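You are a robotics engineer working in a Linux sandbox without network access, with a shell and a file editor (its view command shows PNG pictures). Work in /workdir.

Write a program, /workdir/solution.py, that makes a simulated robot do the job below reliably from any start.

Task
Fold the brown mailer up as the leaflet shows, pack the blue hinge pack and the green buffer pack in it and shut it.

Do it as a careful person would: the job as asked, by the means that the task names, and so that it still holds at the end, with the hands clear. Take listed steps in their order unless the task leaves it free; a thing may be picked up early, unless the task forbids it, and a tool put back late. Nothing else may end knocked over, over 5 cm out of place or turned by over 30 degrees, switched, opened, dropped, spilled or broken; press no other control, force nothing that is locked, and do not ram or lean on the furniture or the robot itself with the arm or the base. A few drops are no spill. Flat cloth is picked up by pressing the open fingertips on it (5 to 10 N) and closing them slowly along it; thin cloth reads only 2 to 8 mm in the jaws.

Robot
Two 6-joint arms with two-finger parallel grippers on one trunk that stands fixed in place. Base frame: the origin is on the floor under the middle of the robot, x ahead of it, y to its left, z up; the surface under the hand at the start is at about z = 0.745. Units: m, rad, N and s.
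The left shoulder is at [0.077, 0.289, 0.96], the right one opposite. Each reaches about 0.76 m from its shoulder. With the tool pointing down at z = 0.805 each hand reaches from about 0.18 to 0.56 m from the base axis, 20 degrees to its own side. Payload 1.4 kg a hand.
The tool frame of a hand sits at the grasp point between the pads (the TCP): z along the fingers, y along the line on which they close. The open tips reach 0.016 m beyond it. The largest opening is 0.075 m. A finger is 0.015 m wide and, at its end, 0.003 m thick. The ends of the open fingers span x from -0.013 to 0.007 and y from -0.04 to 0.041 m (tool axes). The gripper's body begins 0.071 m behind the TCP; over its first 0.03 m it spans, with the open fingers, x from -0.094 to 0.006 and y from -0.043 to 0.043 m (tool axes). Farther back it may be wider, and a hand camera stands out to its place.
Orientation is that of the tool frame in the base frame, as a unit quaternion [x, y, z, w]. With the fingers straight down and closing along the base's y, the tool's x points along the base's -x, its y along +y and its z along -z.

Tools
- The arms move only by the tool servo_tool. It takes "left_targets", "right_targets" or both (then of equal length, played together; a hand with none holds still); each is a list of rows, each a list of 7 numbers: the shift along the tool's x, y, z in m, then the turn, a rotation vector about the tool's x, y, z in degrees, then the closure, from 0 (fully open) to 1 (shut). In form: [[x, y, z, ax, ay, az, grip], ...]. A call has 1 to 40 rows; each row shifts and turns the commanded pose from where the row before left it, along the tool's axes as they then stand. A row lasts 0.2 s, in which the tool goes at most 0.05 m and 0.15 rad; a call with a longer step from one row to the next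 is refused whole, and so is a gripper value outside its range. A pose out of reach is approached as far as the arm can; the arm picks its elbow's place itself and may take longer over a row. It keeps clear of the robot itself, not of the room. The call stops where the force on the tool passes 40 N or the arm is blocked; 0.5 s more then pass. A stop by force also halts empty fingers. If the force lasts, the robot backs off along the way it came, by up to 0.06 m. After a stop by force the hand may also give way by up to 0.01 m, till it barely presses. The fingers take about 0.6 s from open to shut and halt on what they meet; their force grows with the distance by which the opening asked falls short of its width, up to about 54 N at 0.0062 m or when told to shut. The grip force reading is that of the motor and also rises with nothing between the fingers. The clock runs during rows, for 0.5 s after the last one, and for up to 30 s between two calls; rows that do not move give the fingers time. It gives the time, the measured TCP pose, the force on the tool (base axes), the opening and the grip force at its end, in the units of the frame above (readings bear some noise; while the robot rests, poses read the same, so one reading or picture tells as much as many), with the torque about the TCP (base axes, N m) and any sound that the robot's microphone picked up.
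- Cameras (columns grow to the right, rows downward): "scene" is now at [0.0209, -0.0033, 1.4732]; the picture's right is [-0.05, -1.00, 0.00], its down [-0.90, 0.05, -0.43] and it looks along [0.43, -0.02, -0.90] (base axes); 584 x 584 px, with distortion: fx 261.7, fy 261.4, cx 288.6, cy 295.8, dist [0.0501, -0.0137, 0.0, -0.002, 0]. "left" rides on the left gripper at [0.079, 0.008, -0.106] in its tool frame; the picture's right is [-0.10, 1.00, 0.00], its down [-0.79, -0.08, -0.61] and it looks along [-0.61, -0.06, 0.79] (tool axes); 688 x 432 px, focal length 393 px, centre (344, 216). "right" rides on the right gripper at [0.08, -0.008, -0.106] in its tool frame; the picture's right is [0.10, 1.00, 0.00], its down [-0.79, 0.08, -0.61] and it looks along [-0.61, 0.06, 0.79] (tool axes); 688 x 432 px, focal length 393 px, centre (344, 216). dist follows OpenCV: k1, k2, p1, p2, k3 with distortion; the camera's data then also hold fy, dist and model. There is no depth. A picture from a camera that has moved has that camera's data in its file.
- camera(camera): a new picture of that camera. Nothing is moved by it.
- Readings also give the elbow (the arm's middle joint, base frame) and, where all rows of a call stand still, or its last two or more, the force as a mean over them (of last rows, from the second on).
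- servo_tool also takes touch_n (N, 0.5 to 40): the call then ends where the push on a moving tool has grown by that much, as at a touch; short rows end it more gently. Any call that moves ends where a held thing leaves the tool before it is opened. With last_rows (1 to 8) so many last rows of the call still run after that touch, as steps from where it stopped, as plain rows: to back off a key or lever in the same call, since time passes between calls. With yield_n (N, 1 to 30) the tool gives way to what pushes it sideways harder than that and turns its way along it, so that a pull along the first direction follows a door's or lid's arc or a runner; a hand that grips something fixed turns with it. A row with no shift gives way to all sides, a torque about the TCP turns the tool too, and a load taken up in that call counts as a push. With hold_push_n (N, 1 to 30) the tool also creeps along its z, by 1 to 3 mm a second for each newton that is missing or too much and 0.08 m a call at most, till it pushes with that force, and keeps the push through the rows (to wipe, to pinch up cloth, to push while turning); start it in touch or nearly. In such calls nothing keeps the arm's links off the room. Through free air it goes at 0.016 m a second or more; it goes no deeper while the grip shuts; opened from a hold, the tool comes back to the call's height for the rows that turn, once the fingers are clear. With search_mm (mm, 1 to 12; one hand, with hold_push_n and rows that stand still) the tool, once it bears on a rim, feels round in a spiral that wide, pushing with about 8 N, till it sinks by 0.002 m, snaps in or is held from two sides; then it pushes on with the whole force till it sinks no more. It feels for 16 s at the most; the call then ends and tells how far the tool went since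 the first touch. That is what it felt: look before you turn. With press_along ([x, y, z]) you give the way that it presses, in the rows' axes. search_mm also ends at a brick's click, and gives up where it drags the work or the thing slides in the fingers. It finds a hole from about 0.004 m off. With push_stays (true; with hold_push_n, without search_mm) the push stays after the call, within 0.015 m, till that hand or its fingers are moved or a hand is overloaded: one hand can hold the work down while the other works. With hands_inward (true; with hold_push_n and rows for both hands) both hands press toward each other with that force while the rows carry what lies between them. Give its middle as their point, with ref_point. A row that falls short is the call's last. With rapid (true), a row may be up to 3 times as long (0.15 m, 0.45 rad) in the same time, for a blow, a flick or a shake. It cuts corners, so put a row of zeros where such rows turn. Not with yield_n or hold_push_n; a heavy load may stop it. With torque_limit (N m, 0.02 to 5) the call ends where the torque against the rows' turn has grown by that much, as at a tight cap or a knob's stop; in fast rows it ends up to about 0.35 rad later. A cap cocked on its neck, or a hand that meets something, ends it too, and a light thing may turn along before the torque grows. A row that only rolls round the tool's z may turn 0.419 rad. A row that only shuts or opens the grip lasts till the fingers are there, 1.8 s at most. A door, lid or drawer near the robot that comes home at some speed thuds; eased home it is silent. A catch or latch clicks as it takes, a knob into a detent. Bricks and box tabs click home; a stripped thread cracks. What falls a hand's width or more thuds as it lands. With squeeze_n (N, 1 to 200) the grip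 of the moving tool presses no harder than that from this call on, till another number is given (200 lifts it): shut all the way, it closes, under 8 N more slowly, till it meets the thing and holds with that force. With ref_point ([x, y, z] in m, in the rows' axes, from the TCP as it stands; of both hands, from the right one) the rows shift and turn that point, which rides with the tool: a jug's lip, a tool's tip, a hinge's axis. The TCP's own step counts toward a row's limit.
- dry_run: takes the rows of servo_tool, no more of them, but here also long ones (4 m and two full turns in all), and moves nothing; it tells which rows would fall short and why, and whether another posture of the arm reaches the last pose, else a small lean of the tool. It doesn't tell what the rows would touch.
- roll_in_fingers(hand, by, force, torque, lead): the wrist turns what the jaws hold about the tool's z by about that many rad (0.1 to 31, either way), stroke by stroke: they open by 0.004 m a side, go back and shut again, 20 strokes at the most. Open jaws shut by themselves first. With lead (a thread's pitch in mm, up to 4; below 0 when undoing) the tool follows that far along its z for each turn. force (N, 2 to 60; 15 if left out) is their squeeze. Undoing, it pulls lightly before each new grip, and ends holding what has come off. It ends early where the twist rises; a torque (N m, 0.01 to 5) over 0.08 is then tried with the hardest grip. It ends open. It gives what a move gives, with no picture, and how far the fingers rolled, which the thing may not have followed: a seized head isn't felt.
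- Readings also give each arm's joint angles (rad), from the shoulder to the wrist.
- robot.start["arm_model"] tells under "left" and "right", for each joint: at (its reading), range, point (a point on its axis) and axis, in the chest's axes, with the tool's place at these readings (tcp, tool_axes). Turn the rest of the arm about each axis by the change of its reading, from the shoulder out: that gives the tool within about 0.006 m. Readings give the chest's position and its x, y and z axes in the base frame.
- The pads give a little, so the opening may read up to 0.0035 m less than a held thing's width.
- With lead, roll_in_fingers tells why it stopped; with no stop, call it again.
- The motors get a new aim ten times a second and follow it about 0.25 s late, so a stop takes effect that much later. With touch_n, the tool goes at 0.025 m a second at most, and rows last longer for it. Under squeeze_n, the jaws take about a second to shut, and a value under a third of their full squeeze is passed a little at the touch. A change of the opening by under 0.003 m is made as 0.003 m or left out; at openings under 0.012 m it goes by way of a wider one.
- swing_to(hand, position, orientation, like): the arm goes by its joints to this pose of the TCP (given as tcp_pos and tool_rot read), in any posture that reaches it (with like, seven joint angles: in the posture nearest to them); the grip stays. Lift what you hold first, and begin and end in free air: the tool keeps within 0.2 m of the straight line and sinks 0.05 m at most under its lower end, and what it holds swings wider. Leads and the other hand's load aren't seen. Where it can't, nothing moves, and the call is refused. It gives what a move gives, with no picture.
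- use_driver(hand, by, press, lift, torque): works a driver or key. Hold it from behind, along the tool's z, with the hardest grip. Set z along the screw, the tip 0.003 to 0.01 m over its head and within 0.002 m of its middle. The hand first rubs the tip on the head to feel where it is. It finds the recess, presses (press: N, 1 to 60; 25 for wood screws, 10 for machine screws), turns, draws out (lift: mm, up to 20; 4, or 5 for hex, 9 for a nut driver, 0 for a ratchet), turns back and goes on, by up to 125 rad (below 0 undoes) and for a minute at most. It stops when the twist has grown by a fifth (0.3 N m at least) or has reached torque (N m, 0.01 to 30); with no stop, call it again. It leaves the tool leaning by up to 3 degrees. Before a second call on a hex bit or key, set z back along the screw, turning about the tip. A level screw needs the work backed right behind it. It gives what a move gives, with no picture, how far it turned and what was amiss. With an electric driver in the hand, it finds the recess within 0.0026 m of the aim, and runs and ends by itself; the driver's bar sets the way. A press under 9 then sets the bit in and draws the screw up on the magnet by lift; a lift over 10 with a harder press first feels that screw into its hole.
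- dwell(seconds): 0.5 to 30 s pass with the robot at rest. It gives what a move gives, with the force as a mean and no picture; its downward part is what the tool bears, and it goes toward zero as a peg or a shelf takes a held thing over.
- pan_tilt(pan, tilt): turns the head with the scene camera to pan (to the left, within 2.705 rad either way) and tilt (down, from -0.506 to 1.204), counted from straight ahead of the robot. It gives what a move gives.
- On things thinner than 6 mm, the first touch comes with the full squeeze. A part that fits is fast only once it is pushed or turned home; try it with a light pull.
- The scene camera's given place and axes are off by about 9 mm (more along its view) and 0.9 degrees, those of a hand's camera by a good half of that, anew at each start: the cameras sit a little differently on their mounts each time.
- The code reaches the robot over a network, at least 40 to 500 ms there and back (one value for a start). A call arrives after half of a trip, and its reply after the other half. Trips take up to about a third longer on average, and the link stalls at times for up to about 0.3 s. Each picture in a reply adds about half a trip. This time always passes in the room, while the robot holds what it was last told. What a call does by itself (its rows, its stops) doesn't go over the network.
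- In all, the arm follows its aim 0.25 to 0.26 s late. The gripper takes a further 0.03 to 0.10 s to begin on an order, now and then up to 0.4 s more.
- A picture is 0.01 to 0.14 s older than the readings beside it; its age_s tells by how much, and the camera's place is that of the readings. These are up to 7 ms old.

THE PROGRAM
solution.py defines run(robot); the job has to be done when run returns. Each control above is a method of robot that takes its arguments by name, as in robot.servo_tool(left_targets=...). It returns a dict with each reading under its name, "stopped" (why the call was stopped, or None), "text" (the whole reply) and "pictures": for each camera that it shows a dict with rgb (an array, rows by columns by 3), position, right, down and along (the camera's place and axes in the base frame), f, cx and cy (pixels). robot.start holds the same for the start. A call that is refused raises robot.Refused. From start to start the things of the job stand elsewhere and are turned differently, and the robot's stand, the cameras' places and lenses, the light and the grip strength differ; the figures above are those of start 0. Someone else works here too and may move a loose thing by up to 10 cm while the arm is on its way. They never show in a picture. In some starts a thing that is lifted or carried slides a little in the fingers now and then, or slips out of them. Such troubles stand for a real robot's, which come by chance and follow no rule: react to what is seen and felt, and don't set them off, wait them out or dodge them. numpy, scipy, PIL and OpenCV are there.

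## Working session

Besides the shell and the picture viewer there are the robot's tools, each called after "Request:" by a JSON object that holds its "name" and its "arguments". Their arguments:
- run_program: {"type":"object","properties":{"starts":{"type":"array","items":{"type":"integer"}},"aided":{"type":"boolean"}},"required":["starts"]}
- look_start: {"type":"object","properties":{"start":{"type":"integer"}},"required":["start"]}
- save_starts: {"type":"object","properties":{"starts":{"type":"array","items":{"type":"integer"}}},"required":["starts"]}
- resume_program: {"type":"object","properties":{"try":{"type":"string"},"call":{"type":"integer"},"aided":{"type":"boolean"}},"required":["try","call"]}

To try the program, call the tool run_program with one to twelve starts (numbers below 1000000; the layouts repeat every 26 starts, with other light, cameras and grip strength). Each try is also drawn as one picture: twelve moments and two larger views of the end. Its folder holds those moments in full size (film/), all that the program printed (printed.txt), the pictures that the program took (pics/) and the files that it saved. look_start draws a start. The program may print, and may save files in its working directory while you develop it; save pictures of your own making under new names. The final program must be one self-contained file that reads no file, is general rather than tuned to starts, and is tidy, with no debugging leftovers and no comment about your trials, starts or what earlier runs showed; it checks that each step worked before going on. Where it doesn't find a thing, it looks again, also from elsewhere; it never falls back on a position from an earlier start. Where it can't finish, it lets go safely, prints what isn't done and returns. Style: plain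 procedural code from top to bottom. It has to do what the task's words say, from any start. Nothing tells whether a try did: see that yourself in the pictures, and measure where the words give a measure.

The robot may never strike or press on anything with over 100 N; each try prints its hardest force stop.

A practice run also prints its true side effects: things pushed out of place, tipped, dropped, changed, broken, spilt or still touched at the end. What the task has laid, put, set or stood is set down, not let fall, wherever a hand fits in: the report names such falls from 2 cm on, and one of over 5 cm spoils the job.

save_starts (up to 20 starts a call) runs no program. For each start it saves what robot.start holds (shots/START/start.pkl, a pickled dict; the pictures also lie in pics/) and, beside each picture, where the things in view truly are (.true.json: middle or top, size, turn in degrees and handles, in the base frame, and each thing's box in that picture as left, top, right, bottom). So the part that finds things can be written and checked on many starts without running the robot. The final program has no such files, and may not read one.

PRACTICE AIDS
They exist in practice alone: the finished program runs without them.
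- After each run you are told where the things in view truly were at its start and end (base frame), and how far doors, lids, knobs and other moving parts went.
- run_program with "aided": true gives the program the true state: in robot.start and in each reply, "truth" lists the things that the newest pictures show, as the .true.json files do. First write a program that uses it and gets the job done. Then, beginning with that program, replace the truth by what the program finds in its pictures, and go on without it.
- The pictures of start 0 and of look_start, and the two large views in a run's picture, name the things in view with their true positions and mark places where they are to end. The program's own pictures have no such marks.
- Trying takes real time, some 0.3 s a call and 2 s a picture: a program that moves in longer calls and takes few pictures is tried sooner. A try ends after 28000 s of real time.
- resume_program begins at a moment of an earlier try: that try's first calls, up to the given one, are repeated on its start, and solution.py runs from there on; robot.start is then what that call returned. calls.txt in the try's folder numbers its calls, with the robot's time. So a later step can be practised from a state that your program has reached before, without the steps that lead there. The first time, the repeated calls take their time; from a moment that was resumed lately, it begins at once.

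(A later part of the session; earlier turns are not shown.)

```bash
cd /workdir; wc -l src/*.py; ls dev; cat dev/s.sh dev/v.sh
```

```text
  385 src/a_base.py
  372 src/b_see.py
   63 src/c_packs_see.py
  408 src/d_walls.py
  142 src/e_packs.py
  215 src/f_lid.py
 1585 total
br.py
build.py
cal.py
cal0.py
cal1.py
cal2.py
cal3.py
chk.py
e1.py
e10.py
e11.py
e12.py
e13.py
e14.py
e15.py
e16.py
e17.py
e18.py
e2.py
e3.py
e4.py
e5.py
e6.py
e7.py
e8.py
e9.py
fit0.py
hist.py
hooks.py
kin.py
l.sh
ld.py
lib0.py
lib1.py
lib2.py
lid.py
logs.sh
mk.py
mock.py
mont.py
off.py
p1.py
plan.py
put.py
rect.py
reh.py
s.sh
see2.py
show.sh
st.py
sub.py
t1.py
t2.py
t3.py
t4.py
t5.py
t6.py
t7.py
t8.py
v.sh
vis.py
viz.py
x1.py
x2.py
x3.py
x4.py
x5.py
#!/bin/bash
# s.sh RUN : short summary of each start
for d in /workdir/runs/$1*; do echo "## $(basename $d) flicks $(grep -c 'flick:16' $d/log.txt) $(grep -o 'misfit [0-9.]*' $d/log.txt | tr '\n' ' ')"; awk '/^== STEP/{s=$3} /FAILED|POOR|Traceback|Error|LID|^== END/||(/^  ! /&&!/heard: click, click/){print "  [" s "] " substr($0,1,170)}' $d/log.txt; done
#!/bin/bash
# v.sh RUN_startN from to : log lines of these calls
awk -v a=$2 -v b=$3 '$1~/^[0-9]+$/{on=($1>=a&&$1<=b)} on' /workdir/runs/$1/log.txt | grep -v -E "let_go|^ +TRUE" | sed 's/\[ */[/g; s/  */ /g; s/ t=[0-9]*//' | cut -c1-${4:-150}
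```

```bash
cd /workdir; cat src/a_base.py
```

```text
"""Folds the brown mailer, packs the hinge pack and the buffer pack in it and shuts it.

Lengths are in mm, forces in N and angles in degrees; only joint angles are in rad. A hand's
position is the middle between its fingertips, in the mailer's frame: x from the middle of its floor
towards the lid, y to the left, z up from the table. All poses are written for the left hand and are
mirrored for the right one.
"""
import re
from contextlib import suppress
from types import SimpleNamespace

import cv2
import numpy as np
from scipy.optimize import least_squares
from scipy.spatial.transform import Rotation

HANDS = ('left', 'right')
SIDE = {'left': 1, 'right': -1}
OTHER = {'left': 'right', 'right': 'left'}
TABLE = 745.0       # height of the table
TIP = 16.0          # how far the fingertips reach beyond the TCP
OPEN = 75.0         # widest opening of the jaws
TRUNK = 180.0       # no part of a hand may come nearer to the robot than this x
DOWN = np.diag([-1.0, 1.0, -1.0])

# The six joints that move, and how they follow their commands.
JOINTS = [0, 1, 3, 4, 5, 6]
MID_POSTURE = np.array([0.7, 0.9, 1.5, 0.8, 1.5, 0.3])
LAG = np.radians([0.36, 0.75, 0.48, 0.35, 0.37, 0.33])
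SAG = np.radians([0, 0.1, 0.03, 0, 0, 0])
PLAY = np.radians([0.15, 0, 0, 0, 0, 0])
STIFFNESS = np.array([80, 80, 80, 10, 10, 10]) * 1000.0     # N mm / rad

# Width, length and height of each pack, and the colour channel that stands out in it.
PACKS = {'blue hinge pack': ((55, 95, 21), 2), 'green buffer pack': ((50, 75, 19), 1)}

# What is known at present: the robot, its last reply, the arms, the mailer and the scene camera.
S = SimpleNamespace()


# ---------------------------------------------------------------------------------------- geometry

def vec(*values):
    return np.array(values, float)


def sin(angle):
    return np.sin(np.radians(angle))


def cos(angle):
    return np.cos(np.radians(angle))


def rotation(vector):
    """The matrix of a rotation vector."""
    return cv2.Rodrigues(np.radians(np.asarray(vector, float)))[0]


def rotation_vector(matrix):
    return np.degrees(Rotation.from_matrix(matrix).as_rotvec())


def rot_x(angle):
    return rotation([angle, 0, 0])


def rot_y(angle):
    return rotation([0, angle, 0])


def rot_z(angle):
    return rotation([0, 0, angle])


def pointing(azimuth, lean, turn=0):
    """Tool axes: fingers down, turned about the vertical, then leant to point towards an azimuth."""
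    return rot_z(azimuth) @ rot_y(-lean) @ rot_z(turn - azimuth) @ DOWN


def require(condition, trouble):
    if not condition:
        raise RuntimeError(trouble)


# --------------------------------------------------------------------------------------- the blank

def blank_panels():
    """For each panel of the flat blank: its parent, a point and the axis of its crease, its outline."""
    def both_sides(half):
        return half + [(x, -y) for x, y in half[::-1]]

    tuck = [(263, 93), (303, 93), (315, 89), (322, 81), (324, 72)]
    ear = [(70, 105), (70, 161), (74, 165), (117, 165), (130, 142), (132, 105)]
    wing = [(136, 97), (146, 122), (160, 136), (175, 146), (187, 152), (200, 155), (238, 155),
            (256, 99), (256, 97)]
    panels = {
        'floor': (None, (0, 0), (0, 0), both_sides([(-66.5, 108), (66.5, 108)])),
        'front': ('floor', (-66.5, 0), (0, 1), both_sides([(-134, 105), (-66.5, 105)])),
        'back': ('floor', (66.5, 0), (0, -1), both_sides([(66.5, 105), (135, 105)])),
        'lid': ('back', (135, 0), (0, -1), both_sides([(135, 97), (263, 97)])),
        'tuck': ('lid', (263, 0), (0, -1), both_sides(tuck)),
    }
    for side, sign in SIDE.items():
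        for name, parent, outline in (
                ('front ear', 'front', [(-x, y) for x, y in ear]),
                ('back ear', 'back', ear),
                ('outer', 'floor', [(-68, 108), (-68, 176), (68, 176), (68, 108)]),
                ('top', f'{side} outer', [(-64, 176), (-64, 183), (64, 183), (64, 176)]),
                ('inner', f'{side} top', [(-64, 183), (-61.5, 248), (61.5, 248), (64, 183)]),
                ('wing', 'lid', wing)):
            panels[f'{side} {name}'] = (parent, (0, sign * outline[0][1]), (sign, 0),
                                        [(x, sign * y) for x, y in outline])
    return panels


def sample_outlines(panels):
    """The panels' sides as half planes, and points along them with their panel and outward normal."""
    sides, samples = [], []
    for index, (_, _, _, outline) in enumerate(panels.values()):
        corners = np.array(outline, float)
        runs = np.roll(corners, -1, axis=0) - corners
        lengths = np.linalg.norm(runs, axis=1)
        normals = runs[:, ::-1] * [1, -1] / lengths[:, None]
        normals *= np.sign(np.sum(normals * (corners - corners.mean(0)), axis=1))[:, None]
        sides.append((normals, np.sum(normals * corners, axis=1)))
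        for corner, run, count, normal in zip(corners, runs, (lengths / 5).astype(int), normals):
            samples += [(index, *(corner + run * (k + 0.5) / count), 0, *normal, 0) for k in range(count)]
    samples = np.array(samples)
    return sides, samples[:, 0].astype(int), samples[:, 1:4], samples[:, 4:7]


PANELS = blank_panels()
PANEL_SIDES, EDGE_PANEL, EDGE_POINT, EDGE_NORMAL = sample_outlines(PANELS)


def flat_blank(x, y, z, yaw):
    """A mailer's state: its place on the table and the angle of each crease."""
    return dict(dict.fromkeys(PANELS, 0.0), x=x, y=y, z=z, yaw=yaw)


def frame_of(box):
    return rot_z(box['yaw']), vec(box['x'], box['y'], box['z'])


def panel_frames(box):
    """The rotations and shifts that take the flat panels to their places in the base frame."""
    axes, origin = frame_of(box)
    frames = {None: (axes, origin + [0, 0, 1.5])}
    for name, (parent, point, axis, _) in PANELS.items():
        axes, origin = frames[parent]
        fold, point = rotation(vec(*axis, 0) * box[name]), vec(*point, 0)
        frames[name] = (axes @ fold, axes @ (point - fold @ point) + origin)
    return np.array([frames[n][0] for n in PANELS]), np.array([frames[n][1] for n in PANELS])


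def note_shift(hand, x, y=0, yaw=0):
    """Takes note that a hand has moved the mailer by this much."""
    shift = rot_z(S.box['yaw']) @ vec(x, SIDE[hand] * y, 0)
    S.box['x'] += shift[0]
    S.box['y'] += shift[1]
    S.box['yaw'] += SIDE[hand] * yaw


# ---------------------------------------------------------------------------------------- the arms

def set_up(robot):
    S.robot, S.reply, S.heard = robot, robot.start, ''
    S.box = flat_blank(380, 20, TABLE, 0)
    S.scene, S.tones = None, {}
    S.arm = {}
    for hand in HANDS:
        model = {key: np.array(value) for key, value in robot.start['arm_model'][hand].items()
                 if key in ('axis', 'point', 'at', 'range', 'tcp', 'tool_axes')}
        axes = model['axis'][JOINTS]
        S.arm[hand] = SimpleNamespace(
            axes=axes / np.linalg.norm(axes, axis=1)[:, None], points=model['point'][JOINTS] * 1000,
            home=model['at'][JOINTS], limits=model['range'][JOINTS] + [0.03, -0.03],
            tcp=model['tcp'] * 1000, tool=Rotation.from_matrix(model['tool_axes'].T).as_matrix(),
            chest=np.array(robot.start['chest position']) * 1000, errors=np.zeros(18), mount=None,
            gap=min(OPEN, opening(hand)))
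        take_measured_pose(hand)


def forward(hand, joints):
    """Position, axes and Jacobian of a hand in the base frame."""
    arm = S.arm[hand]
    axes, origin, points, directions = np.eye(3), arm.chest, [], []
    for axis, point, change in zip(arm.axes, arm.points, joints - arm.home):
        points.append(axes @ point + origin)
        directions.append(axes @ axis)
        turn = rotation(axis * np.degrees(change))
        axes, origin = axes @ turn, axes @ (point - turn @ point) + origin
    tool = axes @ arm.tool
    position = axes @ arm.tcp + origin + TIP * tool[:, 2]
    return position, tool, np.hstack([np.cross(directions, position - np.array(points)), directions]).T


def joint_errors(errors, joints):
    """What the joints truly have beyond their readings: an offset and a slope for each."""
    return np.radians(errors[:6] + errors[6:12] * (joints - MID_POSTURE))


def pose_at(hand, joints):
    """A hand's true pose at these readings, in its (mirrored) mailer's frame."""
    position, tool, _ = forward(hand, joints + joint_errors(S.arm[hand].errors, joints))
    axes, origin = frame_of(S.box)
    mirror = np.diag([1, SIDE[hand], 1])
    return mirror @ axes.T @ (position - origin), mirror @ axes.T @ tool @ mirror


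def joints_for(hand, position, tool, joints):
    """The readings, near the given ones, at which a hand comes nearest to a pose."""
    arm = S.arm[hand]
    axes, origin = frame_of(S.box)
    mirror = np.diag([1, SIDE[hand], 1])
    position, tool = origin + axes @ mirror @ position, axes @ mirror @ tool @ mirror
    low, high = arm.limits.T
    joints = np.clip(joints, low, high)
    for _ in range(40):
        at, at_axes, jacobian = forward(hand, joints + joint_errors(arm.errors, joints))
        miss = np.r_[position - at, 40 * np.radians(rotation_vector(tool @ at_axes.T))]
        jacobian[3:] *= 40
        for _ in range(3):
            step = np.linalg.solve(jacobian.T @ jacobian + 20 * np.eye(6), jacobian.T @ miss)
            jacobian[:, ((joints <= low) & (step < 0)) | ((joints >= high) & (step > 0))] = 0
        size = np.abs(step).max()
        joints = np.clip(joints + step * 0.2 / max(size, 0.2), low, high)
        if size < 1e-4:
            break
    return joints


def read_joints(hand):
    return np.array(S.reply[f'{hand}_joint angles'])[JOINTS]


def settled_joints(hand):
    """The readings less the play that the last movement has taken up."""
    return read_joints(hand) - PLAY * S.arm[hand].way


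def opening(hand):
    return S.reply[f'{hand}_opening'] * 1000


def where(hand):
    return pose_at(hand, settled_joints(hand))[0]


def anchor(hand):
    """Tells the robot the commanded pose outright; rows are relative, so their errors would add up."""
    position, tool = S.arm[hand].command
    with suppress(S.robot.Refused):
        S.reply = S.robot.swing_to(hand=hand, position=((position - TIP * tool[:, 2]) / 1000).tolist(),
                                   orientation=Rotation.from_matrix(tool).as_quat().tolist(),
                                   like=list(S.reply[f'{hand}_joint angles']))


def take_measured_pose(hand):
    """Makes the measured pose the commanded one, as the robot does after a stop."""
    arm = S.arm[hand]
    arm.joints = arm.pressed = read_joints(hand)
    arm.way, arm.push = np.zeros(6), np.zeros(3)
    arm.command = forward(hand, arm.joints)[:2]
    anchor(hand)


def at(position=None, tool=None, gap=None, push=(0, 0, 0)):
    """A waypoint: pose, opening and the force to press with. What is None stays as it was."""
    position = None if position is None else np.array(position, float)
    return SimpleNamespace(position=position, tool=tool, gap=gap, push=np.array(push, float))


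def moved(point, x=0, y=0, z=0):
    return at(point.position + [x, y, z], point.tool, point.gap, point.push)


def pressing(point, force):
    """The same waypoint, bearing down with a force."""
    return at(point.position, point.tool, point.gap, (0, 0, -force))


def aim(hand):
    """The waypoint that a hand was last sent to."""
    arm = S.arm[hand]
    return at(*pose_at(hand, arm.joints), arm.gap, arm.push)


def rows_to(hand, joints, gap, push, stretch):
    """Rows that bring a hand to rest at these joints, allowing for its friction and softness."""
    arm = S.arm[hand]
    force = frame_of(S.box)[0] @ (push * [1, SIDE[hand], 1])
    pressed = joints + forward(hand, joints)[2][:3].T @ force / STIFFNESS
    arm.way = np.clip(arm.way + (pressed - arm.pressed) / np.radians(0.15), -1, 1)
    (start, start_axes), (end, end_axes, _) = arm.command, forward(hand, pressed + LAG * arm.way - SAG)
    shift = (end - TIP * end_axes[:, 2]) - (start - TIP * start_axes[:, 2])
    turn = rotation_vector(start_axes.T @ end_axes)
    count = 1 + int(max(np.linalg.norm(shift) / 49, np.linalg.norm(turn) / 8.4) / stretch)
    arm.joints, arm.pressed, arm.gap, arm.push, arm.command = joints, pressed, gap, push, (end, end_axes)
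    return [np.r_[(start_axes @ rotation(turn * k / count)).T @ shift / count / 1000, turn / count,
                  np.clip(1 - gap / OPEN, 0, 1)].tolist() for k in range(count)]


def plan(hand, way, step, turn, stretch=1):
    """The rows for straight moves through waypoints, and the waypoint that each row leads to."""
    arm, rows, legs = S.arm[hand], [], []
    for leg, end in enumerate(way):
        start = aim(hand)
        shift, twist = end.position - start.position, rotation_vector(start.tool.T @ end.tool)
        count = 1 + int(0.999 * max(np.linalg.norm(shift) / step, np.linalg.norm(twist) / turn,
                                    np.linalg.norm(end.push - start.push) / 4))
        for share in np.arange(1, count + 1) / count:
            joints = joints_for(hand, start.position + shift * share, start.tool @ rotation(twist * share),
                                arm.joints)
            # A nearly straight arm swings far for a small step, and would swerve if it were hurried.
            swing = np.degrees(np.abs(joints - arm.joints)[:3].max())
            for left in range(1 + int(swing / max(2, step / 4)), 0, -1):
                rows += rows_to(hand, arm.joints + (joints - arm.joints) / left,
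                                start.gap + (end.gap - start.gap) * share,
                                start.push + (end.push - start.push) * share, stretch)
        legs += [leg] * (len(rows) - len(legs))
    return rows, legs


def play(hand, rows, **options):
    """Sends rows to the robot; returns the index of the row that was stopped, or None."""
    for first in range(0, len(rows), 40):
        S.reply = S.robot.servo_tool(**{f'{hand}_targets': rows[first:first + 40]}, **options)
        S.heard += ' '.join(re.findall(r'heard: (.*)', S.reply['text']))
        if S.reply['stopped']:
            row = re.search(r'row (\d+)', S.reply['stopped'])
            return min(first + (int(row[1]) if row else 1), len(rows)) - 1
    if 'out of reach' in S.reply['text']:
        take_measured_pose(hand)
    return None


def go(hand, *way, step=22, turn=5, **options):
    """Leads a hand through waypoints, by at most `step` mm and `turn` degrees a row.

    A stop relaxes both arms, so the other hand then takes up its hold again before this one goes on,
    pressing a little less.
    """
    last, filled = aim(hand), []
    for point in way:
        given = {key: value for key, value in vars(point).items() if value is not None}
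        last = at(**{**vars(last), **given})
        filled.append(last)
    for _ in range(3):
        rows, legs = plan(hand, filled, step, turn, 3 if options.get('rapid') else 1)
        stopped = play(hand, rows, **options)
        if stopped is None:
            return
        filled = [at(each.position, each.tool, each.gap, 0.8 * each.push) for each in filled[legs[stopped]:]]
        other = OTHER[hand]
        hold = aim(other)
        for each in HANDS:
            take_measured_pose(each)
        if play(other, plan(other, [hold], 4, 2)[0]) is not None:
            for each in HANDS:
                take_measured_pose(each)
    raise RuntimeError(f'the {hand} hand is blocked')


def wait(seconds):
    S.reply = S.robot.dwell(seconds=seconds)


def park(hand):
    """Takes a hand out to its own side, clear of the mailer and of the scene camera's view of it."""
    axes, origin = frame_of(S.box)
    mirror = np.diag([1, SIDE[hand], 1])
    place = mirror @ axes.T @ (vec(290, SIDE[hand] * 400, 930) - origin)
    if np.linalg.norm(place - aim(hand).position) > 3:
        go(hand, at(place, mirror @ axes.T @ DOWN @ mirror, OPEN))
        anchor(hand)


def pinch(hand):
    """Shuts the jaws; tells whether there is card between them."""
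    go(hand, at(gap=0))
    return opening(hand) > 1
```

```bash
cd /workdir; cat src/d_walls.py
```

```text
# ------------------------------------------------------------------------------ holding and lifting

def bear_on(hand, x, y, tool, gap, force):
    """Holds flat card down with the fingertips."""
    go(hand, at((x, y, 130), tool, gap), at((x, y, 14)))
    go(hand, at((x, y, 3)), pressing(at((x, y, 3)), force), step=4)


def brace(hand):
    bear_on(hand, 0, 42, pointing(-90, 30, -90), 52.5, 14)


def lift_off(hand, x=0, y=10, z=130):
    """Eases a hand off what it bears on, takes it away by this much and parks it."""
    position = where(hand)
    go(hand, at(position), at(position + [x, y, z]))
    park(hand)


def flick(hand, edge, width, gap, top):
    """Bends up a flat flap: one fingertip is drawn onto its edge and whipped up, which hooks it."""
    tool = pointing(-90, 20)

    def fingertip(inward, z):
        return at(vec(edge[0], edge[1] - inward, z) - tool[:, 1] * gap / 2, tool, gap)

    def on_arc(angle):
        return fingertip(width - (width - 11) * cos(angle), 2 + (width - 11) * sin(angle))

    for _ in range(3):
        go(hand, fingertip(-4, max(50, where(hand)[2] - 40)), fingertip(-4, 12))
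        go(hand, fingertip(-4, 1), pressing(fingertip(-4, 1), 2.5), step=4)
        table = min(8, where(hand)[2] - fingertip(0, 0).position[2])
        go(hand, pressing(fingertip(-2, table), 2), pressing(fingertip(25, table), 1.5), step=4)
        wait(1)
        go(hand, fingertip(width - (width - 25) * cos(45), table + width * sin(45)), step=100, rapid=True)
        wait(0.5)
        if where(hand)[1] - aim(hand).position[1] > 6.5:
            break
        go(hand, fingertip(-15, 45), fingertip(-15, 70))
    go(hand, on_arc(55), on_arc(65), on_arc(top), step=10)
    wait(2)
    go(hand, on_arc(60), on_arc(45), fingertip(-15, 55), fingertip(-25, 75))


# ------------------------------------------------------------------------- the front and back walls

FRONT, BACK = -1, 1

# Corners of the hand camera and of the gripper's body, in the tool's axes.
BULK = np.array([(96, y, z) for y in (-20, 20) for z in (-116, -146)]
                + [(x, y, -83) for x in (6, -94) for y in (-45, 45)])


def on_ear(end, wall, ear, up, out, slant=20, gap=None):
    """The jaws round the ear of an end wall, so far up the wall and out along the ear."""
    upward = vec(end * cos(wall), 0, sin(wall))
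    outward = vec(-end * sin(wall) * sin(ear), cos(ear), cos(wall) * sin(ear))
    z, x = -outward * cos(slant) - upward * sin(slant), outward * sin(slant) - upward * cos(slant)
    position = vec(end * 66.5, 105, 1.5) + upward * up + outward * out
    return at(position, np.column_stack([x, np.cross(z, x), z]), gap)


def by_back_ear(wall, ear, clearance, x=0):
    """The back wall held by its ear, with the mailer lifted as far as the gripper's bulk needs."""
    point = on_ear(BACK, wall, ear, 45, 38)
    return moved(point, x=x, z=max(0, clearance - (BULK @ point.tool.T + point.position)[:, 2].min()))


def on_front_wall(angle, up, gap=None):
    return on_ear(FRONT, angle, 0, up, -135, 90, gap)


def draw_in_blank(hand):
    """Strokes the flat blank to where the hands reach all round it; it follows about half the way."""
    for _ in range(7):
        way = vec(min(0, 300 - S.box['x']), np.clip(S.box['y'], -100, 100) - S.box['y'])
        length = np.linalg.norm(way)
        if length < 12:
            return
        stroke = rot_z(-S.box['yaw'])[:2, :2] @ way * [1, SIDE[hand]] * (1 + 26 / length)
        bear_on(hand, 100, 0, pointing(0, 28), 60, 4)
        go(hand, moved(aim(hand), *stroke), step=8)
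        lift_off(hand)
        note_shift(hand, *stroke / 2)
        survey()
    raise RuntimeError('the blank has not come along')


def bend_up_back_ear(hand):
    """Gets the flat blank's back ear off the table, as a handle for the back wall."""
    beside = on_ear(BACK, 0, 36, 42, 90, 0, 38)
    bear_on(OTHER[hand], 20, 30, pointing(-90, 30), 0, 14)
    for _ in range(5):
        flick(hand, (95, 165), 60, OPEN, 84)
        go(hand, beside, on_ear(BACK, 0, 36, 42, 38, 0))
        lifted = pinch(hand)
        go(hand, at(gap=38), beside, moved(beside, z=40))
        if lifted:
            break
    require(lifted, 'the back ear cannot be lifted')
    lift_off(OTHER[hand])
    S.box[f'{hand} back ear'] = 36


def raise_back_wall(hand):
    """Overbends the back wall by its ear, then swings it back so that the front comes off the table."""
    wall, ear = S.box['back'], S.box[f'{hand} back ear']
    go(hand, on_ear(BACK, wall, ear, 45, 85, gap=38), on_ear(BACK, wall, ear, 45, 38))
    require(pinch(hand), 'the back ear is not in the jaws')
    shift = 420 - S.box['x']
    swing = ((20, 33, 10, 0), (45, 25, 20, 0), (70, 15, 25, 0), (90, 5, 25, shift / 3),
             (110, 0, 20, shift * 2 / 3), (130, -8, 22, shift), (148, -18, 22, shift))
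    go(hand, *(by_back_ear(*pose) for pose in swing if pose[0] > wall), step=10, turn=4)
    note_shift(hand, shift)
    S.box.update({'back': 77, 'lid': 1, f'{hand} back ear': 8})
    require(opening(hand) > 1, 'the back ear has slipped out of the jaws')
    wait(28)
    swing = ((130, -8, 22), (110, 0, 20), (90, 5, 20), (75, 12, 15), (58, 20, 10))
    go(hand, *(by_back_ear(*pose) for pose in swing), step=10, turn=4)
    note_shift(hand, 12, -4, 3.3)


def raise_front_wall(hand):
    """Takes the front wall while the other hand keeps it off the table, and folds it up."""
    other = OTHER[hand]
    around = on_front_wall(47, 34, OPEN)
    go(hand, moved(around, x=-45, z=110))
    for _ in range(3):
        go(hand, moved(around, x=-45, z=12))
        go(hand, moved(around, z=8), step=8)
        if pinch(hand):
            break
        go(hand, at(gap=OPEN), moved(around, x=-45, z=12))
        go(other, moved(aim(other), z=5), step=4)
    require(opening(hand) < 10, 'the front wall is not in the jaws')
    go(other, by_back_ear(74, 16, 6), step=10, turn=3)
    held = aim(other)
    go(other, at(gap=22))
    go(other, at(held.position - 70 * held.tool[:, 2] + [0, 0, 10]))
    park(other)
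    shift = vec(408 - S.box['x'], SIDE[hand] * (np.clip(S.box['y'], -130, 130) - S.box['y']), 0)
    turn, way = -S.box['yaw'] * SIDE[hand], []
    for angle, share in ((60, 0), (75, 0.3), (90, 0.7), (105, 1)):
        point, turned = on_front_wall(angle, 30), rot_z(share * turn)
        way.append(at(turned @ point.position + share * shift + [0, 0, 2], turned @ point.tool))
    go(hand, *way, step=10, turn=4)
    note_shift(hand, *shift[:2], turn)
    go(hand, on_front_wall(85, 30), on_front_wall(58, 30), step=10, turn=4)
    go(hand, at(gap=22))
    go(hand, on_front_wall(58, 120))


def raise_end_walls():
    hand = S.lead
    survey({'back': 0}, {'back': 40}, {'back': 75})
    if S.box['back'] < 20:
        S.box['back'] = 0
        draw_in_blank(OTHER[hand])
        bend_up_back_ear(hand)
        survey()
        S.box['back'] = 0
    raise_back_wall(hand)
    raise_front_wall(OTHER[hand])
    survey({'front': 50}, {'front': 0})
    require(S.box['front'] > 25 and S.box['back'] > 55, 'an end wall has not stayed up')


def crease_front_wall():
    """Pushes the front wall far over, so that it stays nearly upright."""
    hand, tool = OTHER[S.lead], pointing(0, 20, -90)

    def behind_wall(angle, up=50, force=0):
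        return at((-66.5 - up * cos(angle) - 4.5 * sin(angle), -40, 1.5 + up * sin(angle) - 4.5 * cos(angle)),
                  tool, 0, vec(sin(angle), 0, cos(angle)) * force)

    survey()
    bear_on(OTHER[hand], 0, 205, pointing(-90, 30), 0, 22)
    go(hand, at((-135, -40, 100), tool, 0), at((-130, -40, 45)))
    swing = (30, 45, 60, 80, 100, 120, 135, 146)
    go(hand, *(behind_wall(angle, force=angle / 45) for angle in swing), step=10)
    wait(10)
    go(hand, behind_wall(130), behind_wall(110, 55), behind_wall(80, 60), at((-100, -40, 120)))
    park(hand)
    lift_off(OTHER[hand])
    survey({'front': 79}, {'front': 50})
    require(S.box['front'] > 65, 'the front wall has not stayed up')


# ---------------------------------------------------------------------------------------- the ears

def behind_ear(end, wall, ear, up, out, tool=None):
    """The shut fingertips against the outer face of an ear."""
    share = np.interp(ear, (50, 110), (0, 1))
    if tool is None and end == FRONT:
        tool = pointing(-85 + 10 * share, 50, -20 - 25 * share)
    elif tool is None:
        tool = pointing(-90 + 30 * share, 50, 45 * share)
    outside = vec(end * sin(wall) * cos(ear), sin(ear), -cos(wall) * cos(ear))
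    return at(on_ear(end, wall, ear, up, out).position + 4.5 * outside, tool, 0)


def push_in_ear(hand, end, wall):
    """Folds an ear in, pushing low on it so that its wall is not bent."""
    start = behind_ear(end, wall, -15, 18, 56)
    go(hand, moved(start, y=70, z=90), moved(start, y=35, z=10), start)
    swing = ((0, 18, 50), (20, 18, 47), (40, 20, 45), (60, 22, 45),
             (80, 23, 45), (100, 23, 45), (120, 23, 45), (135, 23, 45))
    go(hand, *(behind_ear(end, wall, *pose) for pose in swing), step=12)
    wait(3)
    back = [behind_ear(end, wall, ear, 23, 45) for ear in (120, 95, 65)]
    go(hand, *back, moved(back[-1], y=50, z=40), step=15)
    go(hand, moved(aim(hand), y=20, z=60))


def overbend_ear(hand, end):
    """Folds an ear further in, once its wall is held upright by the other side."""
    tool = pointing(-90, 30, -95) if end == FRONT else pointing(-42, 40, -90)
    swing = [behind_ear(end, 88, ear, 40, 46, tool) for ear in (35, 55, 75, 95, 115, 135, 158)]
    go(hand, moved(swing[0], y=20, z=70), swing[0])
    go(hand, *swing[1:], step=12)
    wait(8)
    go(hand, *swing[5:1:-1], moved(swing[2], y=25, z=70), step=15)


def fold_ears(hand):
    survey()
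    brace(OTHER[hand])
    push_in_ear(hand, FRONT, 78)
    push_in_ear(hand, BACK, S.box['back'])
    park(hand)
    lift_off(OTHER[hand])
    S.box[f'{hand} front ear'] = 70
    survey({f'{hand} back ear': 72}, {f'{hand} back ear': 10})
    require(S.box['back'] > 60, 'the back wall has fallen')
    require(S.box[f'{hand} back ear'] > 50, f'the {hand} back ear has not stayed in')


# ----------------------------------------------------------------------------------- the side walls

def across(y, z, lean, gap, pitch=28, x=-14):
    """The jaws closing across a side wall, leant outwards and pitched to keep clear of the lid."""
    return at((x, y, z), rot_x(-lean) @ pointing(0, pitch), gap)


def spanning(inner, outer):
    """The jaws with their two fingertips at these (y, z)."""
    (y, z), span = (vec(*inner) + outer) / 2, vec(*outer) - inner
    return across(y, z, -np.degrees(np.arctan2(span[1], span[0])), np.linalg.norm(span))


def outer_tip_at(y, z, lean, gap):
    return across(y - gap / 2 * cos(lean), z + gap / 2 * sin(lean), lean, gap, pitch=25)


def inner_tip_at(y, z, lean, gap):
    return across(y + gap / 2 * cos(lean), z - gap / 2 * sin(lean), lean, gap)


def on_strip(outer, bend, along, under=0):
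    """The (y, z) of a point on the side strip, so far beyond the top of its outer wall."""
    return (108 + 68 * cos(outer) + along * cos(outer + bend) + under * sin(outer + bend),
            1.5 + 68 * sin(outer) + along * sin(outer + bend) - under * cos(outer + bend))


def by_strip(outer, bend, along=42, gap=0):
    return across(*on_strip(outer, bend, along), 90 - outer - bend, gap, pitch=25)


def on_inner_wall(drop, along):
    """The (y, z) of a point on the inner wall as it turns down from the top of the outer one."""
    return 101 - along * cos(drop) - 1.5 * sin(drop), 69.5 - along * sin(drop) + 1.5 * cos(drop)


def lift_strip(hand):
    """Gets a side strip off the table and creases it, so that it stays raised."""
    for _ in range(6):
        flick(hand, (0, 248), 72, 30, 75)
        go(hand, outer_tip_at(275, 50, 45, 60), outer_tip_at(266, 4, 55, 60), outer_tip_at(222, 4, 55, 60),
           step=12)
        if pinch(hand):
            break
        go(hand, at(gap=52), outer_tip_at(275, 50, 45, 60))
    require(opening(hand) > 1, f'the {hand} side strip cannot be lifted')
    swing = ((15, 28), (30, 20), (45, 15), (60, 12), (80, 10))
    go(hand, *(by_strip(*pose) for pose in swing), step=12, turn=4)
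    wait(5)
    go(hand, by_strip(60, 12), by_strip(40, 12), step=12, turn=4)
    go(hand, at(gap=30))
    go(hand, by_strip(40, 10, 95, 30), inner_tip_at(270, 90, 48, 0))


def stand_up_strip(hand):
    """Pushes the strip up from below till one finger is behind the outer wall and one over the rest."""
    go(hand, inner_tip_at(270, 50, 52, 0), inner_tip_at(262, 18, 52, 0), inner_tip_at(235, 25, 54, 0),
       inner_tip_at(*on_strip(20, 15, 37, 3), 56, 0))
    go(hand, inner_tip_at(*on_strip(40, 20, 37, 3), 58, 20), inner_tip_at(*on_strip(60, 22, 37, 3), 60, 45),
       inner_tip_at(*on_strip(80, 25, 37, 3), 62, 62), spanning((86, 99), (116, 45)),
       spanning((71, 83), (111, 42)), step=10, turn=4)


def crease_strip(hand):
    go(hand, spanning((67, 72), (111, 39)), spanning((66, 62), (111, 36)), spanning((68, 52), (111, 32)),
       step=10, turn=4)
    wait(10)


def roll_in_strip(hand):
    """Rolls the inner wall down over the ears, then pinches the double wall and slides it into its slots."""
    roll = ((32, 50, 111, 25), (45, 56, 111, 18), (60, 56, 111, 15), (72, 56, 111, 14), (80, 56, 109.5, 12))
    go(hand, *(spanning(on_inner_wall(drop, along), outer) for drop, along, *outer in roll),
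       across(103, 14, 0, 10), step=8, turn=3)
    S.heard = ''
    for _ in range(3):
        go(hand, at(gap=0), squeeze_n=200)
        wait(1)
        go(hand, across(104.5, 28, 0, 0), step=4, turn=2)
        go(hand, at(gap=0), squeeze_n=18)
        go(hand, *(pressing(across(104.5, 22 - force / 3, 0, 0), force) for force in (8, 16, 20)), step=4)
        wait(2)
        go(hand, at(where(hand)), step=4)
        if 'click' in S.heard:
            break
        go(hand, at(gap=16), across(104.5, 24, 0, 16), step=4)
    go(hand, at(gap=24), squeeze_n=200)
    lift_off(hand, -10, 0, 100)


def clamp_ears(hand):
    """Holds the mailer down and its end walls upright by the ears of the side that is still open."""
    go(hand, at((0, 200, 170), pointing(-90, 20, 45), OPEN), at((0, 92, 100), pointing(-90, 50, 90)))
    go(hand, at((0, 92, 76)), pressing(at((0, 92, 73)), 5), step=4)
    go(hand, pressing(at((0, 92, 72)), 12), pressing(at((0, 92, 68), gap=24), 20), step=0.7)


def unclamp_ears(hand):
    position = where(hand)
    go(hand, at(position), at(position + [0, 10, 40]), at((0, 200, 170), pointing(-90, 20, 45)))
    park(hand)


def grip_side_wall(hand, force=0, x=-14):
    """Holds the tray by a finished side wall, bearing down with a force."""
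    go(hand, across(104.5, 130, 0, 30, x=x), across(104.5, 45, 0, 30, x=x))
    require(pinch(hand), f'the {hand} side wall is not in the jaws')
    go(hand, pressing(aim(hand), force), step=4)


def free_side_wall(hand):
    go(hand, at(where(hand)))
    go(hand, at(gap=30))
    lift_off(hand, -20, 0, 100)


def survey_side(hand):
    """Looks at a side strip; tells whether it is locked in."""
    names = [f'{hand} {part}' for part in ('outer', 'top', 'inner')]
    stages = ((90, 90, 90), (70, 60, 70), (50, 45, 60), (35, 10, 10), (1, 1, 1))
    survey(*(dict(zip(names, angles)) for angles in stages))
    return S.box[names[0]] > 82


def fold_side_wall(order):
    """Rolls the first or the second side strip up over its ears and locks it into the floor."""
    hand = S.lead if order == 'first' else OTHER[S.lead]
    other = OTHER[hand]
    if not survey_side(hand):
        flat = S.box[f'{hand} outer'] < 20
        if order == 'first':
            brace(other)
        else:
            grip_side_wall(other, 14)
        if flat and order == 'second':
            overbend_ear(hand, FRONT)
            overbend_ear(hand, BACK)
        if flat:
            lift_strip(hand)
        stand_up_strip(hand)
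        if order == 'first':
            lift_off(other)
            clamp_ears(other)
        crease_strip(hand)
        if order == 'first':
            unclamp_ears(other)
        roll_in_strip(hand)
        if order == 'second':
            free_side_wall(other)
        S.box.update({'front': 88, 'back': 88, f'{hand} front ear': 90, f'{hand} back ear': 90})
        require(survey_side(hand), f'the {hand} side wall has not locked')
    go(hand, at((0, 103, 130), pointing(0, 22, -90), 0), at((0, 103, 85)))
    go(hand, at((0, 103, 73)), pressing(at((0, 103, 72)), 22), step=4)
    wait(2)
    go(hand, at((0, 103, 72)), at((0, 103, 130)))
    require(survey_side(hand), f'the {hand} side wall has not locked')


def centre_mailer():
    """Slides the tray by a side wall to where both hands reach all round it."""
    hand = S.lead
    survey()
    grip_side_wall(hand)
    S.box.update(x=420, y=0, yaw=0)
    go(hand, across(104.5, 45, 0, 0), step=12, turn=3)
    free_side_wall(hand)
    survey()
    miss = np.hypot(S.box['x'] - 420, S.box['y'])
    require(miss < 20 and abs(S.box['yaw']) < 8, 'the tray has not come along')
```

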